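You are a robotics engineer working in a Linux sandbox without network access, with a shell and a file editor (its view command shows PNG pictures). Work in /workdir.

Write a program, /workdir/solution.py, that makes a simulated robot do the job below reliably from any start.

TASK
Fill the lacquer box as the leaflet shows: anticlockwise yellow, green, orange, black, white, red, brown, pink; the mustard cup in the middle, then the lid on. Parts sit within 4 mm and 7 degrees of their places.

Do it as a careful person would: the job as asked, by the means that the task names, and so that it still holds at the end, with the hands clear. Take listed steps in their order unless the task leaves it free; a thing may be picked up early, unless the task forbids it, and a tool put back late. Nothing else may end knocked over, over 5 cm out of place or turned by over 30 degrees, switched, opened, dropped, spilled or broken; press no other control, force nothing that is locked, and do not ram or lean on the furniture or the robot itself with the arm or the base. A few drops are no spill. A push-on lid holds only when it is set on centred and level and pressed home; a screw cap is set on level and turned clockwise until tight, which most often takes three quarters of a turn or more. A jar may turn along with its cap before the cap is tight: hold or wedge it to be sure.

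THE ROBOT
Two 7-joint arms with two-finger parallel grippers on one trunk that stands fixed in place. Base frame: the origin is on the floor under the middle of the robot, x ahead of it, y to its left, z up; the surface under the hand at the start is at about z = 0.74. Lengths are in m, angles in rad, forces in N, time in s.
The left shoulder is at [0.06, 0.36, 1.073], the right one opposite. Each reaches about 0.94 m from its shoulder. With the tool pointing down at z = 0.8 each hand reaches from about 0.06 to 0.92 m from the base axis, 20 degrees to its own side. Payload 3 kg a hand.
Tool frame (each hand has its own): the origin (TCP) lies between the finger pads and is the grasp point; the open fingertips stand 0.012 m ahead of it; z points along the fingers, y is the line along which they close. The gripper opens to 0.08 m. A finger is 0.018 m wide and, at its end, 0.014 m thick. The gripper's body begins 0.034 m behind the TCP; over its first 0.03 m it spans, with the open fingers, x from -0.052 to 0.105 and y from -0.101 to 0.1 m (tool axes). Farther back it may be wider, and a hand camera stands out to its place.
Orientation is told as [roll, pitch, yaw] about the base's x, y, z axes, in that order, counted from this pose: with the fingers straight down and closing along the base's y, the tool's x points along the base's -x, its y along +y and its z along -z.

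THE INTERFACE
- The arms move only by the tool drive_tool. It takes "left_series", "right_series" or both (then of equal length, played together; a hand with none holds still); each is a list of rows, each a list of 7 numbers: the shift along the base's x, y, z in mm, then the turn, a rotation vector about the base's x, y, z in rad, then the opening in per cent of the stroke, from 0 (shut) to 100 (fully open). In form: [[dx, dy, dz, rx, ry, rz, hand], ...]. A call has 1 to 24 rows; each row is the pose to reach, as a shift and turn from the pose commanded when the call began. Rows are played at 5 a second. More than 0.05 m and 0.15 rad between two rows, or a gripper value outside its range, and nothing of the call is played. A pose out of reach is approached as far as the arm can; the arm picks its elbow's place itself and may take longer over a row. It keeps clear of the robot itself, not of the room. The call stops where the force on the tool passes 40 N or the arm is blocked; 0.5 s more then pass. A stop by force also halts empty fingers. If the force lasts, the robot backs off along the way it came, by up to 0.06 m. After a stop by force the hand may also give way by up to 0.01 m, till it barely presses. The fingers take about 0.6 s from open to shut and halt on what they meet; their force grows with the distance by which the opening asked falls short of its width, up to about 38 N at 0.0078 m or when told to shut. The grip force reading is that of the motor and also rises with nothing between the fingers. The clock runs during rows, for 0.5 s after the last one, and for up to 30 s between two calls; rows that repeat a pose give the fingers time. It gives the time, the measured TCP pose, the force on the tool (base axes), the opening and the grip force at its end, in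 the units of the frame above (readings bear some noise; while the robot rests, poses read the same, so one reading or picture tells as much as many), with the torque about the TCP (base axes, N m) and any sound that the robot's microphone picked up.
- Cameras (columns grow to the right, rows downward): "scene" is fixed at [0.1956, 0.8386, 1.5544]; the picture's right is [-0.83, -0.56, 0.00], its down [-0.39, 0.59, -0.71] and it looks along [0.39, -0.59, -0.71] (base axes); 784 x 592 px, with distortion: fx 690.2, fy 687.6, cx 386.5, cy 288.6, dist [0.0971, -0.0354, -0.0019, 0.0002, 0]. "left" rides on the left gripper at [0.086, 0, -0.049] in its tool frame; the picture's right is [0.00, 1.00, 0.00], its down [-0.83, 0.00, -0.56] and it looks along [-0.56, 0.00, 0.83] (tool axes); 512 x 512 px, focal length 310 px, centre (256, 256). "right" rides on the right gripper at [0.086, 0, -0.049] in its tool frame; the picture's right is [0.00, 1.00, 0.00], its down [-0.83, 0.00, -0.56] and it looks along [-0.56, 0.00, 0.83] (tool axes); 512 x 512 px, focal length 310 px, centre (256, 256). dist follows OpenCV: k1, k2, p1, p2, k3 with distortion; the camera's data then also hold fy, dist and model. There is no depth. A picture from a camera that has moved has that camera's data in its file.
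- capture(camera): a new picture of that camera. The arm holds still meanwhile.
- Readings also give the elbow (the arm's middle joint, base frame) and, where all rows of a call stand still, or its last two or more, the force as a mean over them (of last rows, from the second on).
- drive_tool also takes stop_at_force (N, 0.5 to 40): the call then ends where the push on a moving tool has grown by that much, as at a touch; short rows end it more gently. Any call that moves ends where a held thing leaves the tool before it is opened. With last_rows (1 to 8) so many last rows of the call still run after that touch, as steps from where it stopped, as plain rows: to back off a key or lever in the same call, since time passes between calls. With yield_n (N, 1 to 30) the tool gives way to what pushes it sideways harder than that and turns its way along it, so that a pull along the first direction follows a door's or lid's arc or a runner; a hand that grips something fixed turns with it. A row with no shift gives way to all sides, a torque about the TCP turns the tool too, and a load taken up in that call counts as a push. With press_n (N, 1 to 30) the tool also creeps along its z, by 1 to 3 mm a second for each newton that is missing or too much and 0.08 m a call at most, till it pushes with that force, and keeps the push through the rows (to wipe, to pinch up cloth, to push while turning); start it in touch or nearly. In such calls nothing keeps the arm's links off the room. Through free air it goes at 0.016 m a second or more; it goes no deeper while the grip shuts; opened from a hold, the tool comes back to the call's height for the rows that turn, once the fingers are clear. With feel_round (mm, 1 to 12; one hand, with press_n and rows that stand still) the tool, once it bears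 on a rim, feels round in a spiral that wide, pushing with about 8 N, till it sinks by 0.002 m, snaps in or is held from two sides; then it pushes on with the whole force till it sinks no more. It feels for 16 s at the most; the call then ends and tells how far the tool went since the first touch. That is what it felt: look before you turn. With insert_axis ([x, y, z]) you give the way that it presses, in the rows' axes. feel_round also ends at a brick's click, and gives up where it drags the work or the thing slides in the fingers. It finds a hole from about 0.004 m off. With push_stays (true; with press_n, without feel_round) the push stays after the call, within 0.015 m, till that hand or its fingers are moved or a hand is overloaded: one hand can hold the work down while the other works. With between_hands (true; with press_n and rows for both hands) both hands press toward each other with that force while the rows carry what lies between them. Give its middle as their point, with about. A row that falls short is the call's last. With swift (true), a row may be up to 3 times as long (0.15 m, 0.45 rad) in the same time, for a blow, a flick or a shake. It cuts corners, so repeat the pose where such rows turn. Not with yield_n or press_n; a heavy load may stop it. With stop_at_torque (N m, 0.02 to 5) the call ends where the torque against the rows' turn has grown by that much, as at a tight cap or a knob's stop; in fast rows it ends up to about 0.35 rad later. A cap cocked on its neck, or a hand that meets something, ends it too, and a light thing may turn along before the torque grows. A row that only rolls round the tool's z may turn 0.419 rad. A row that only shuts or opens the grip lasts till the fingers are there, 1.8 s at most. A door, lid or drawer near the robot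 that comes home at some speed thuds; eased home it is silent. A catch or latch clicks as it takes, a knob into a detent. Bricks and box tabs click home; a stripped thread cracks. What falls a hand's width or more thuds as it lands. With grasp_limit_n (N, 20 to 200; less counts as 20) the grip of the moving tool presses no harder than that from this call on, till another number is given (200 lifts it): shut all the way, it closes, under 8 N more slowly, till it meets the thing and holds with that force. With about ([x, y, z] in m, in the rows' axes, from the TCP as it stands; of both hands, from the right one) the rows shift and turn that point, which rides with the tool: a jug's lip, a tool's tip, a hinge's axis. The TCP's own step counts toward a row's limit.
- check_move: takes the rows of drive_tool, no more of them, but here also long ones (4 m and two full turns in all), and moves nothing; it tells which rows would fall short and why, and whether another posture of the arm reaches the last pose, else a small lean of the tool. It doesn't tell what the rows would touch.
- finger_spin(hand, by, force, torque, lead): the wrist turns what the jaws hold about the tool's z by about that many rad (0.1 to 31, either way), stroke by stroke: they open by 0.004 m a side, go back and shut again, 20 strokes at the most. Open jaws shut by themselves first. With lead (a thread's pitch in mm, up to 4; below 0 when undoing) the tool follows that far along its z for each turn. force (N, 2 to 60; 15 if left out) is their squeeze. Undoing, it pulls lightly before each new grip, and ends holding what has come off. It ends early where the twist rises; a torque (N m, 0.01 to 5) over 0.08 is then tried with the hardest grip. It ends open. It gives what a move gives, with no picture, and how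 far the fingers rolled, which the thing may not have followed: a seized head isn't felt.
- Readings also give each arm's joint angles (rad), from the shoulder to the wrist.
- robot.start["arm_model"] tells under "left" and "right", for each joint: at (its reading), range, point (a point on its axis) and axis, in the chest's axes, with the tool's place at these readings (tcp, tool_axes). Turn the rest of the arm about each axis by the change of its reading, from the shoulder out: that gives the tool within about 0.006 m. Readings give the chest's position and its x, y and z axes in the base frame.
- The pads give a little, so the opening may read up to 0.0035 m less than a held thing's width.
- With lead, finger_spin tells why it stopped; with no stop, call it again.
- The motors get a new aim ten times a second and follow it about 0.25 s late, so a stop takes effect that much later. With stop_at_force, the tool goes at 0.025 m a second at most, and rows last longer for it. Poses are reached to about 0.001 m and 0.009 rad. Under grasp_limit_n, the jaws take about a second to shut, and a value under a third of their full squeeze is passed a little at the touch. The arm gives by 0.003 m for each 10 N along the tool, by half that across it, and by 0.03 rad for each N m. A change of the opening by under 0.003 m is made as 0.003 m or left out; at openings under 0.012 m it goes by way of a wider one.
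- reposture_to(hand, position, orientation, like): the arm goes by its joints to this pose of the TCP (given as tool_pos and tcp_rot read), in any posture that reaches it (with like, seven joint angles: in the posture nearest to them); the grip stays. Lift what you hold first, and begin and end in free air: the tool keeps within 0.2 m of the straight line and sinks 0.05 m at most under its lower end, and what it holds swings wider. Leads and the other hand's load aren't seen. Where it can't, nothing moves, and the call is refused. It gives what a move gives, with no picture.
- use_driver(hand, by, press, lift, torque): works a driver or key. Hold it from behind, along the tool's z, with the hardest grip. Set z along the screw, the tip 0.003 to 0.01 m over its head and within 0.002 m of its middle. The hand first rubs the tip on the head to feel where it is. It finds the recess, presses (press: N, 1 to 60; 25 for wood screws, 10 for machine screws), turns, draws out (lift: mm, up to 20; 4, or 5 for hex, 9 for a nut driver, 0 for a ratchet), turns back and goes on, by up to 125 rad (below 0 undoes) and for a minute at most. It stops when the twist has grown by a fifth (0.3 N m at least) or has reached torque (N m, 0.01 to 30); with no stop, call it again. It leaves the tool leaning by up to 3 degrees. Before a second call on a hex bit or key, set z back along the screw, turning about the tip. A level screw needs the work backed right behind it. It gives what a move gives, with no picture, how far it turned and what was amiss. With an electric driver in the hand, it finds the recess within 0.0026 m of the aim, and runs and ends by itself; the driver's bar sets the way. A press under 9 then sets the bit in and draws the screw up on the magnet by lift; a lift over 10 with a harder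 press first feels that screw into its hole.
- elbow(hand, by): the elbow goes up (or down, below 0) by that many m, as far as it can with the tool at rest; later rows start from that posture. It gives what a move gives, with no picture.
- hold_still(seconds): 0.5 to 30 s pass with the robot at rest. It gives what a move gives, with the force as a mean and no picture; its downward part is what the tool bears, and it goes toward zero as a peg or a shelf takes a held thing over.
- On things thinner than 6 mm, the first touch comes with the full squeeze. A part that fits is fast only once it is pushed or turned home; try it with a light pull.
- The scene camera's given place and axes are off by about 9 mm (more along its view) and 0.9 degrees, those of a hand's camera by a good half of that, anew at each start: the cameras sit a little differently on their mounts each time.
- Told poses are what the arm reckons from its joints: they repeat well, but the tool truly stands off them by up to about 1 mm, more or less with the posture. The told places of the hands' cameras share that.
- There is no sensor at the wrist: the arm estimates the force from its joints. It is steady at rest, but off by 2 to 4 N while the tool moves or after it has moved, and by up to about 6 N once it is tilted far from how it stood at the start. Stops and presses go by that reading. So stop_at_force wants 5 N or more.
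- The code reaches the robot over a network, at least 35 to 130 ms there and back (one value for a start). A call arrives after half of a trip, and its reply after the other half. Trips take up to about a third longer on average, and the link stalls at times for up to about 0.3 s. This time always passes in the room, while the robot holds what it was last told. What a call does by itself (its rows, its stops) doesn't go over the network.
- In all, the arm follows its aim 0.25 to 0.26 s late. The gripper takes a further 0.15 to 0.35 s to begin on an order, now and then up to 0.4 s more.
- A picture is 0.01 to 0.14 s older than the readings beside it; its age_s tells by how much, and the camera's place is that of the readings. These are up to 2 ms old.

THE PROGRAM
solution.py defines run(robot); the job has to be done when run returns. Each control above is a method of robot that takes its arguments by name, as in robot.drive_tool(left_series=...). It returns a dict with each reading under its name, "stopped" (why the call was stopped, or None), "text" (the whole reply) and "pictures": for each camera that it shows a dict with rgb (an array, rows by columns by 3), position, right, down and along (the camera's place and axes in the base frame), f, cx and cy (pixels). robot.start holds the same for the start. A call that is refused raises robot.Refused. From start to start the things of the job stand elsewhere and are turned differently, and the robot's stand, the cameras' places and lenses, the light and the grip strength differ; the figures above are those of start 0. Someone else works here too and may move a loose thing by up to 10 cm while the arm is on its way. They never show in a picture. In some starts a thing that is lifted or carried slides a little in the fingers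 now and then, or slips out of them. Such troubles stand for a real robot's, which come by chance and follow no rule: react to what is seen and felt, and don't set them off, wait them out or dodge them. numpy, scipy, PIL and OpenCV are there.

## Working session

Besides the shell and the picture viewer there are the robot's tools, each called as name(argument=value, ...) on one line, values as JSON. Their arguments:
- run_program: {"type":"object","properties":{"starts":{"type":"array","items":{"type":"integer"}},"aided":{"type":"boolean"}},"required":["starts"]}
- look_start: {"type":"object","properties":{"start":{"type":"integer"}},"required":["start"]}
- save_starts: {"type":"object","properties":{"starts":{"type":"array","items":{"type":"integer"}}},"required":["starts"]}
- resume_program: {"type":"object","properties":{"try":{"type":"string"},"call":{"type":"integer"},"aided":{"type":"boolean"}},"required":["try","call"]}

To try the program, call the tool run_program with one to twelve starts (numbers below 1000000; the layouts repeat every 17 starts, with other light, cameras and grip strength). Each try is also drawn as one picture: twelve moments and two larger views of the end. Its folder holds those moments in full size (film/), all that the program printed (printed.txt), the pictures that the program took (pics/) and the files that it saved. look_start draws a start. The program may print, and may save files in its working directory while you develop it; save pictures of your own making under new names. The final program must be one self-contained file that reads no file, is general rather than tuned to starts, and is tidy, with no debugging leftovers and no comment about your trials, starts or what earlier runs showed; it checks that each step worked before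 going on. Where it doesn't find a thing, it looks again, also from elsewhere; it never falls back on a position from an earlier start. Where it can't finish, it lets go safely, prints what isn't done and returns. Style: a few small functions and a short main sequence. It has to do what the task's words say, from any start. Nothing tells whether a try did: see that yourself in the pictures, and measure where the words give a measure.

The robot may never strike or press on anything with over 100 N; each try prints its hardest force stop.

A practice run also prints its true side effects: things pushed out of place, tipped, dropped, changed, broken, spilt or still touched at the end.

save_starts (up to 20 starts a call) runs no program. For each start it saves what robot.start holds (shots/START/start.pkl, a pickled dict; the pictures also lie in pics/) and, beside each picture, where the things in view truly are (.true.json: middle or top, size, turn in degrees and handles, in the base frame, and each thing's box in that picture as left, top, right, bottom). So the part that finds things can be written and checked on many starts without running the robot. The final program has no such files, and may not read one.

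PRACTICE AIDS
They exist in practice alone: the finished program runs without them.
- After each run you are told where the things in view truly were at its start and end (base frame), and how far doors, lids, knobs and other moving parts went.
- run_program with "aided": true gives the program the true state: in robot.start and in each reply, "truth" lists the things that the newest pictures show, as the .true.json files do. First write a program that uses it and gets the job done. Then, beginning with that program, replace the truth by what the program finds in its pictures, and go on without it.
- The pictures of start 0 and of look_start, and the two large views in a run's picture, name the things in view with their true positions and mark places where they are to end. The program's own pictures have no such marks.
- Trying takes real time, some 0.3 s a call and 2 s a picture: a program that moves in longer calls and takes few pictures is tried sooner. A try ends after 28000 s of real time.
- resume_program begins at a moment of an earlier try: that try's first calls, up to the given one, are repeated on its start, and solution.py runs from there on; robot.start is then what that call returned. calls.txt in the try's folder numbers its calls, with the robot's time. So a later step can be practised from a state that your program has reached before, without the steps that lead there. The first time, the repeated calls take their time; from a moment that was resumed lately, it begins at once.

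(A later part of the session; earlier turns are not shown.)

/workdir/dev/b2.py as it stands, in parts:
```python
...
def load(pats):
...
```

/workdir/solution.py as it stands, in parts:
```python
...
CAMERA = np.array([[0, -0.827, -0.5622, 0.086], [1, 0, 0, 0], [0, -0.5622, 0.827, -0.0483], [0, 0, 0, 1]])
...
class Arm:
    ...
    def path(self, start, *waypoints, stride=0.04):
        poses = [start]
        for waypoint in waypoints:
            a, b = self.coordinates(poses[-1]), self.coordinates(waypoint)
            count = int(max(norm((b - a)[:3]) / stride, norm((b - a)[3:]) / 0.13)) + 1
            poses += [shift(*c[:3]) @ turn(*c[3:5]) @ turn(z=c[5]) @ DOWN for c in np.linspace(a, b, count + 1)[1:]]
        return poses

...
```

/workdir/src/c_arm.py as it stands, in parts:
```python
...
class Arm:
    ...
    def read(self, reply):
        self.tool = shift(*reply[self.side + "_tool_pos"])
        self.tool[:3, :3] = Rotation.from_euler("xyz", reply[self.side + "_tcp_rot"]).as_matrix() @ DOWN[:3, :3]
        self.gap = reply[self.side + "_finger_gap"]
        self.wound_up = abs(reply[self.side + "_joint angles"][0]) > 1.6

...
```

```bash
cd /workdir && ls pics | head -50; ls runs/022_start109/pics | head -20; ls runs/022_start109/pics | wc -l; cat dev/tail.py
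```

```text
a.png
b.png
c.png
m0.png
m1.png
m2.png
prof_004_start0.png
prof_004_start12.png
prof_004_start7.png
000_left.json
000_left.png
000_right.json
000_right.png
000_scene.json
000_scene.png
006_right.json
006_right.png
008_right.json
008_right.png
013_left.json
013_left.png
016_left.json
016_left.png
018_left.json
018_left.png
021_left.json
021_left.png
023_left.json
023_left.png
184


# ======================= DEV LOGGING (not in the final file)
import pickle as _pk, time as _time, traceback as _tb
_NAMES={'egg yolk dish':'yellow','cucumber dish':'green','carrot dish':'orange','mushroom dish':'black','radish dish':'white','red pepper dish':'red','beef dish':'brown','shrimp dish':'pink','mustard cup':'cup','lacquer lid':'lid','lacquer box':'box','platter leaflet':'leaflet'}
_S=dict(n=0,truth={},t=0,views=[],ev=[]); _f=None
def _log(*a):
    print(f"[{_S['n']} {_S['t']:.0f}s]",*a,file=_f,flush=True)
def _event(s): _S['ev'].append(s); _log('EVENT',s)
def _p(T): return f"({T[0,3]*1e3:.1f},{T[1,3]*1e3:.1f},{T[2,3]*1e3:.1f} y{heading(T)/DEG:.1f} t{tilt(T)/DEG:.1f})"
def _err(name,T):
    t=_S['truth'].get(name)
    if not t or name=='leaflet': return ''
    e=(apply(T,[0,0,t['size'][2]/2])-t['centre'])*1e3; per={DISH:360,CUP:1e-3}.get(SHAPES[name],45)
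    return f"err({e[0]:.1f},{e[1]:.1f},{e[2]:.1f} y{wrap(heading(T)/DEG-t['yaw'],per):.1f} t{t.get('tilt') or 0})"
class _Proxy:
    def __init__(s,r): s.r=r; s.start=r.start; s.Refused=r.Refused
    def __getattr__(s,k):
        def call(**kw):
            r=getattr(s.r,k)(**kw); _S['n']+=1; _S['t']=r.get('time',_S['t'])
            if k=='capture':
                _S['truth']={_NAMES[t['name']]:t for t in r.get('truth') or [] if t['name'] in _NAMES}; _S['pic']=r['pictures'][kw['camera']]
            else:
                side='left' if 'left_series' in kw else 'right'
                if r['stopped'] or 'short' in r['text'] or 'sound' in r['text'] or 'heard' in r['text']: _log('  call',side,[l[:110] for l in r['text'].split('\n') if not l.startswith(('left','right','chest','time'))],'F',r[side+'_contact_force'])
                _S['last']=r
            return r
        return call
def _wrap(cls,name,after):
    old=getattr(cls,name)
    def new(s,*a,**k):
        r=old(s,*a,**k); after(s,r,*a,**k); return r
    setattr(cls,name,new)
def _view(s,v):
    v.no=len(_S['views']); _S['views'].append(dict(pic={**_S['pic'],'rgb':cv2.imencode('.png',_S['pic']['rgb'])[1]},pos=s.tool[:3,3].copy(),mount=s.mount,gap=s.gap,side=s.side,truth=_S['truth'],fits=[],call=_S['n']))
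_wrap(Arm,'view',_view)
_key=lambda sh:[n for n in SHAPES if SHAPES[n] is sh][0]
def _meas(s,r,view,shape,guess,others):
    _S['fit']=r; _S['views'][view.no]['fits'].append((_key(shape),guess,s.poses.get('box'),[(_key(a),b) for a,b in others],tuple(r)))
_wrap(Scene,"measure",_meas)
_wrap(Arm,"unwind",lambda s,r:_event("unwind "+s.side))
_oldfit=fit
def fit(view,shape,guess,play,others=(),pivot=None):
    r=_oldfit(view,shape,guess,play,others,pivot)
    if pivot is not None:
        _S['hfit'].append(r); _S['views'][view.no]['fits'].append((_key(shape),guess,np.array(play),[(_key(a),b) for a,b in others],tuple(r)))
    return r
_S['hfit']=[]
def _q(): return f"q{_S['fit'].agree:.2f} s{_S['fit'].score:.2f} v{_S['fit'].shown:.2f}"
_wrap(Scene,'refresh',lambda s,r,view,name,*a,**k:fallen(s.poses[name]) or _log(f'  v{view.no} refresh',name,r,_q(),_p(_S['fit'].pose),_err(name,_S['fit'].pose),'MISSING' if name in s.missing else ''))
_olddisc=Scene.discover
def _disc(s,view,names,*a):
    m=set(s.missing); _olddisc(s,view,names,*a); _log(f' v{view.no} discover',*a,'left:',sorted(s.missing&set(names)))
    for n in m-s.missing: _log('      found',n,_p(s.poses[n]),_err(n,s.poses[n]))
Scene.discover=_disc
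def _held(s,r,arm,name,view,held,*a):
    if not _S['hfit']: return _log('  held',name,r is not None,'gap',arm.gap) if r is not None else _event(f'slip {name}')
    _S['fit']=f=max(_S['hfit'],key=lambda f:f.score); _S['hfit']=[]
    if r is None: _event(f'v{view.no} not held {name} gap {arm.gap} {_q()}')
    _log(f'  v{view.no} held',name,_q(),'gap',arm.gap,'change',_p(inv(view.tool@held)@f.pose),'at',_p(f.pose),_err(name,f.pose))
_wrap(Job,'held_pose',_held)
_wrap(Job,'plan',lambda s,r,name,*a,**k:_log('PLAN',name,r and f"{r.arm.side} cost {r.grip.cost:.1f} grip {_p(r.grip.tool@DOWN)} open {r.grip.opening:.3f} hand {_p(s.scene.poses[name]@r.grip.tool@DOWN)} spot {r.spot is not None and _p(r.spot)}"))
_wrap(Job,'approach',lambda s,r,p:r or _event('approach '+p.name))
_wrap(Job,'lower',lambda s,r,arm,held,goal,**k:(_log('  lowered',_p(inv(goal)@arm.tool@held)),r<3e-3 or _event('lower')))
_wrap(Job,'deliver',lambda s,r,p,h:r[1] or _event('deliver '+p.name))
_wrap(Job,'box_is_filled',lambda s,r:r or _event('not filled'))
_wrap(Job,'carry_out',lambda s,r,p:_log('END',p.name,'seated',s.scene.seated(p.name),_p(inv(seat(p.name,s.scene.poses['box']))@s.scene.poses[p.name])))
_wrap(Arm,'move',lambda s,r,*w,**k:r or _log('  move',s.side,r,k,'off',_p(inv(w[-1]@DOWN)@s.tool@DOWN),'F',_S['last'][s.side+'_contact_force']))
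for _n in ('mount_from_fingers','mount_from_box'):
    def _mk(old,n):
        def new(*a):
            r=old(*a); D=inv(CAMERA)@r[0]; _log(n,(D[:3,3]*1e3).round(1),(rotvec(D)/DEG).round(2),round(r[-1],2),*([_p(r[1]),_err('box',r[1])] if len(r)>2 else [])); return r
        return new
    globals()[_n]=_mk(globals()[_n],_n)
_oldany=any_attitude
def any_attitude(views,shape,spot,others):
    r=_oldany(views,shape,spot,others); _log(' ANY',[v.no for v in views],np.round(spot,3),round(r[1],2),_p(r[0]),[(n,_err(n,r[0])) for n,t in _S['truth'].items() if SHAPES[n] is shape and norm(np.array(t['centre'])-r[0][:3,3])<0.04],[(n,t['centre'],t['tilt']) for n,t in _S['truth'].items() if SHAPES[n] is shape and t.get('tilt',0)>25])
    _S['views'][views[-1].no]['any']=([v.no for v in views],_key(shape),spot,[(_key(a),b) for a,b in others],r); return r
_run=run
def run(robot):
    global _f
    _f=open('log.txt','w'); t=_time.process_time()
    try: _run(_Proxy(robot))
    except Exception: _log(_tb.format_exc()); print('CRASH',_tb.format_exc()[-300:])
    _pk.dump(_S['views'],open('views.pkl','wb')); print('cpu',round(_time.process_time()-t),'events:',_S['ev'][:8])
```

```bash
cd /workdir && cat runs/022_start109/pics/018_left.json; echo; ls runs/022_start109/pics/*.png | sed -n 1,20p; python3 - <<'E'
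import json,glob,numpy as np,cv2
d='runs/022_start116'
for f in sorted(glob.glob(d+'/pics/*_left.json'))[:10]:
    j=json.load(open(f)); print(f,np.round(j['position'],3),np.round(j['along'],2))
E
```

```text
{"position": [0.6848, 0.1992, 1.0201], "right": [-0.0031, 1.0, -0.0], "down": [0.9814, 0.003, 0.1922], "along": [0.1922, 0.0006, -0.9814], "f": 309.8, "cx": 256.0, "cy": 256.0, "age_s": 0.101}
runs/022_start109/pics/000_left.png
runs/022_start109/pics/000_right.png
runs/022_start109/pics/000_scene.png
runs/022_start109/pics/006_right.png
runs/022_start109/pics/008_right.png
runs/022_start109/pics/013_left.png
runs/022_start109/pics/016_left.png
runs/022_start109/pics/018_left.png
runs/022_start109/pics/021_left.png
runs/022_start109/pics/023_left.png
runs/022_start109/pics/026_left.png
runs/022_start109/pics/028_left.png
runs/022_start109/pics/031_left.png
runs/022_start109/pics/035_right.png
runs/022_start109/pics/038_right.png
runs/022_start109/pics/041_right.png
runs/022_start109/pics/043_right.png
runs/022_start109/pics/047_right.png
runs/022_start109/pics/050_right.png
runs/022_start109/pics/055_right.png
runs/022_start116/pics/000_left.json [0.493 0.178 1.135] [ 0.56 -0.   -0.83]
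runs/022_start116/pics/013_left.json [0.364 0.219 1.052] [ 0.15  0.   -0.99]
runs/022_start116/pics/016_left.json [0.364 0.219 1.052] [ 0.15  0.   -0.99]
runs/022_start116/pics/018_left.json [0.685 0.2   1.019] [ 0.19  0.   -0.98]
runs/022_start116/pics/021_left.json [0.661 0.137 0.988] [-0.08 -0.19 -0.98]
runs/022_start116/pics/023_left.json [0.642 0.122 0.989] [ 0.2   0.   -0.98]
runs/022_start116/pics/026_left.json [0.457 0.124 0.97 ] [ 0.93 -0.   -0.36]
runs/022_start116/pics/028_left.json [0.684 0.199 1.019] [ 0.2   0.   -0.98]
runs/022_start116/pics/031_left.json [0.642 0.471 1.08 ] [ 0.19 -0.   -0.98]
runs/022_start116/pics/052_left.json [ 0.569 -0.147  0.912] [ 0.56 -0.   -0.83]
```

```bash
cd /workdir && python3 - <<'E'
import cv2,numpy as np
a=cv2.imread('runs/022_start116/pics/026_left.png'); b=cv2.imread('runs/022_start111/pics/026_left.png')
ims=[cv2.resize(x[0:300,40:470],None,fx=2.6,fy=2.6,interpolation=cv2.INTER_CUBIC) for x in (a,b) if x is not None]
cv2.imwrite('pics/a.png',np.vstack(ims))
E
```

```text
(no output)
```

View /workdir/pics/a.png

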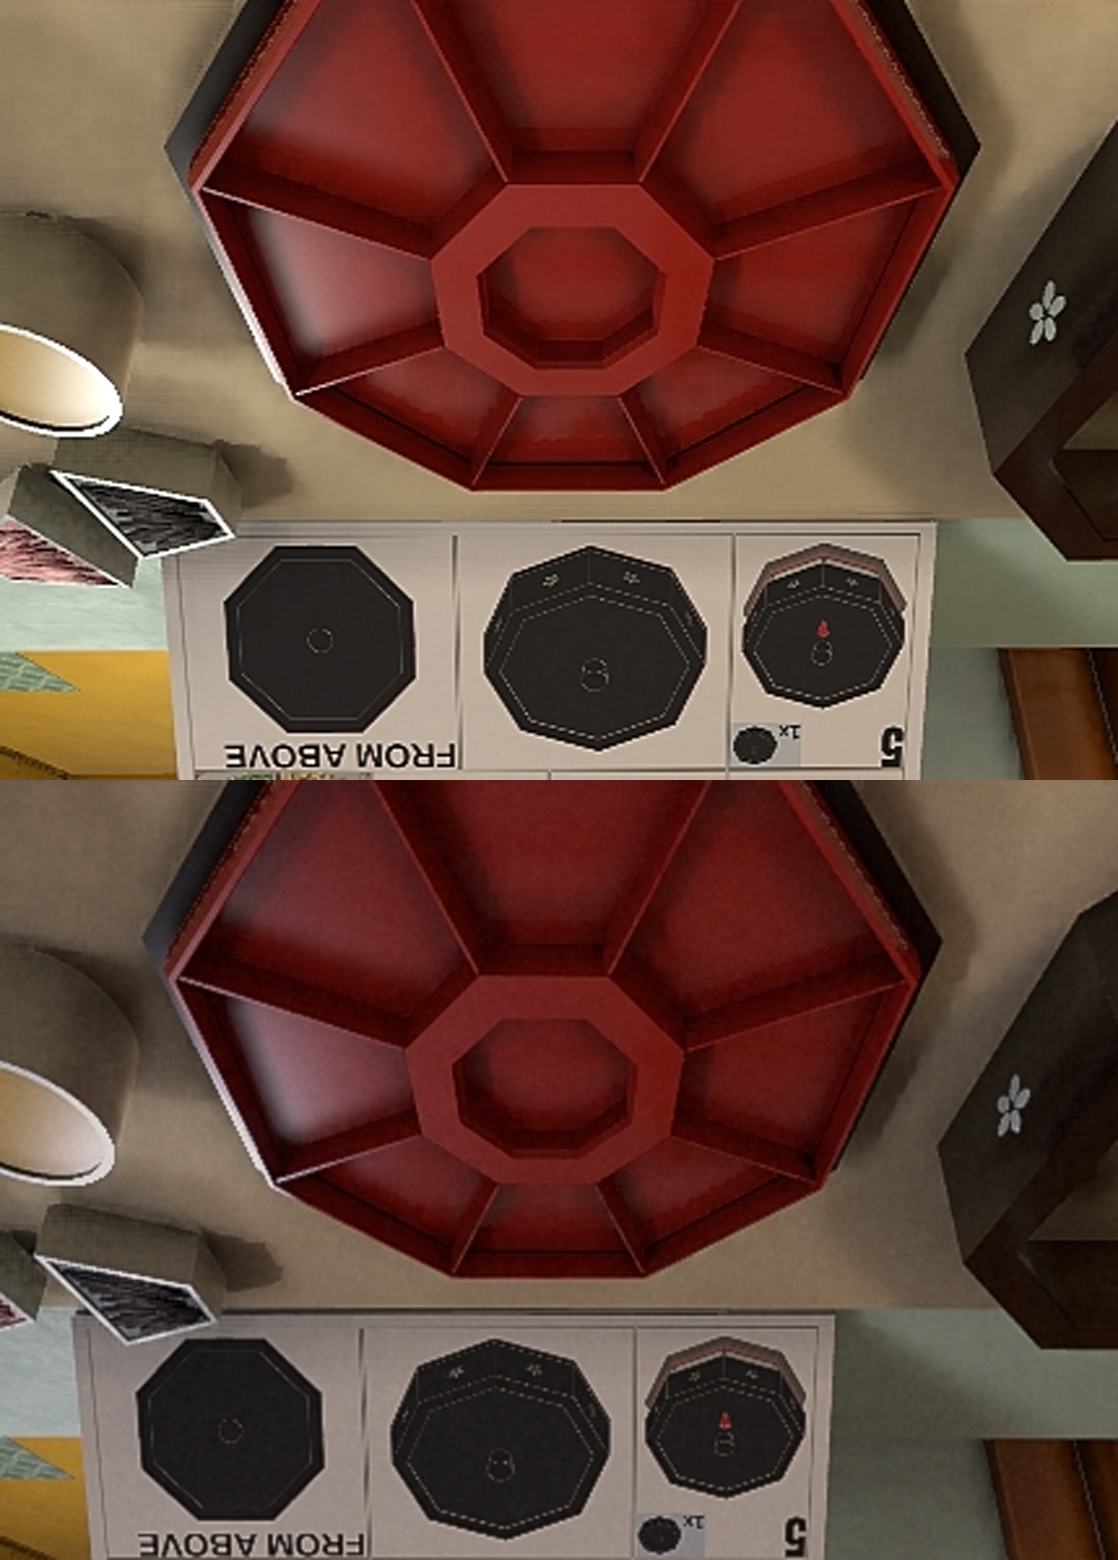

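```bash
cd /workdir && python3 - <<'E'
import cv2,numpy as np
a=cv2.imread('runs/022_start116/pics/026_left.png')
x=cv2.rotate(a[190:470,80:430],cv2.ROTATE_180)
cv2.imwrite('pics/a.png',cv2.resize(x,None,fx=3.6,fy=3.6,interpolation=cv2.INTER_CUBIC))
E
```

```text
(no output)
```

View /workdir/pics/a.png

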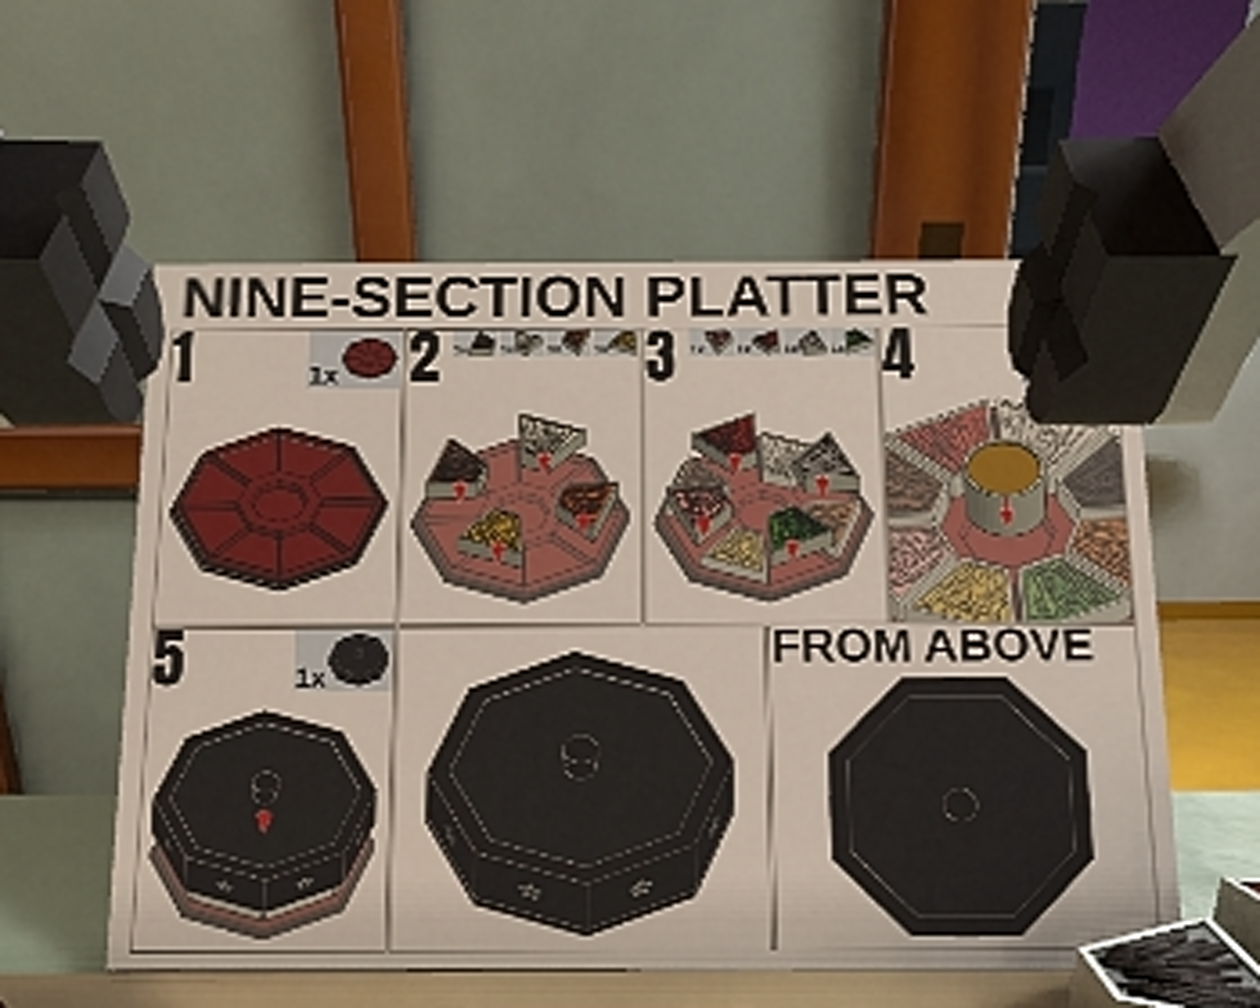

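```bash
cd /workdir && cat > dev/recon.py <<'E'
# rebuild the steps of a try of the final file from its pictures' camera poses
import sys,glob,json,numpy as np
sys.path.insert(0,'.')
from solution import CAMERA
def tools(d):
    out=[]
    for f in sorted(glob.glob(d+'/pics/*.json'),key=lambda f:int(f.split('/')[-1].split('_')[0])):
        n,s=f.split('/')[-1][:-5].split('_')[:2]
        if int(n)==0 or s=='scene': continue
        j=json.load(open(f)); C=np.eye(4); C[:3,:3]=np.array([j['right'],j['down'],j['along']]).T; C[:3,3]=j['position']
        out.append((int(n),s,C@np.linalg.inv(CAMERA)))
    return out
for d in sorted(sum((glob.glob('runs/'+p+'*') for p in sys.argv[1:]),[])):
    calls=[l.split() for l in open(d+'/calls.txt')]
    caps=[i for i,c in enumerate(calls) if c[3]=='capture']
    T=tools(d); assert len(T)==len(caps),(len(T),len(caps))
    s='';
    for k,(n,side,t) in enumerate(T):
        p=t[:3,3]; prev=T[k-1][2][:3,3] if k else p
        # a grip: the tool went ~35 mm down since the last picture
        grip=k>8 and 0.028<np.linalg.norm(p-prev)<0.043 and p[2]<prev[2]-0.015 and 0.04<np.linalg.norm(prev-T[k-2][2][:3,3])<0.062
        s+=(' '+side[0].upper() if grip else '.')
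    print(d[9:],s)
E
python3 dev/recon.py 021 022
```

```text
start102 .............. R.... L.... L.... L.... L.... R.... L.... L.... L.... L.... L..... L..
start103 .............. L.... L.... L.... L.... R.... L.... R.... L.... R.... L.... R.... L.... L..... L..
start104 ................. L.... L.... L.... L.... R.... L.... L.... L.... R.... L.... L..... L..
start105 ................. L.... L.... L.... L.... R.... L.... L.... L.... R.... L.... R.... L.... L..... L..
start106 ............... L.... L.... L.... L.... R.... L.... L.... R.... L...... L.... L.... L..... L..
start107 ............... L.... L....... L.... L.... R.... L.... L.... R.... L.... R.... L.... L..... L..
start108 ................. L.... L.... L.... L.... R.... R.... L.... L...... R.... L.... L.... L..... L..
start109 .............. R.... L.... L.... L.... L.... R.... L.... L..... L.... R.... L.... R.... L.... L..... L..
start110 ................. L.... L.... L.... L.... R.... L.... L.... R.... L.... R.... L.... L..... L..
start111 .................. L.... L.... L.... L.... R.... L.... L.... R.... L.... R.... L.... L..... L..
start112 .............. L.... L.... L.... L.... L.... R.... L...... R.... L.... L.... R.... L.... L..... L..
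start113 .............. L.... L.... L.... L.... R.... L.... L.... R.... L.... L.... L.... L..... L..
start114 .............. L.... L.... L.... L.... R.... L.... L.... L.... R.... L.... L..... L..
start115 ................. L.... L.... L.... L.... L.... R.... L.... L.... R.... L.... L.... L..... L..
start116 .................. L.... L.... L.... L.... R.... L....... L..... R.... L.... R.... L.... L..... L..
start117 ................. L.... L..... L.... L.... R.... L.... L.... L.... R.... L.... L.... L..... L..
start118 ................. L.... L.... L.... L.... L.... L.... R.... L.... L.... R.... L.... R.... L.... L..... L..
```

```bash
cd /workdir && cat > dev/recon2.py <<'E'
# tile the picture taken after each carry, one row a try
import sys,glob,json,numpy as np,cv2
sys.path.insert(0,'.'); args=sys.argv[1:]; sys.argv=sys.argv[:1]
exec(open('dev/recon.py').read())
rows=[]
for d in sorted(sum((glob.glob('runs/'+p+'*') for p in args),[])):
    T=tools(d); row=[]
    for k,(n,side,t) in enumerate(T):
        p=t[:3,3]; prev=T[k-1][2][:3,3] if k else p
        if k>8 and 0.028<np.linalg.norm(p-prev)<0.043 and p[2]<prev[2]-0.015 and 0.04<np.linalg.norm(prev-T[k-2][2][:3,3])<0.062:
            im=cv2.imread(f'{d}/pics/{T[k+1][0]:03d}_{T[k+1][1]}.png')[300:500,116:396]
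            row.append(cv2.resize(im,(98,70),interpolation=cv2.INTER_AREA))
    lab=np.zeros((70,50,3),np.uint8); cv2.putText(lab,d.split('start')[1],(2,40),0,0.6,(255,255,255),1)
    rows.append(np.hstack([lab]+row))
W=max(r.shape[1] for r in rows)
cv2.imwrite('pics/a.png',np.vstack([np.pad(r,((0,2),(0,W-r.shape[1]),(0,0))) for r in rows]))
E
python3 dev/recon2.py 021 022
```

```text
(no output)
```

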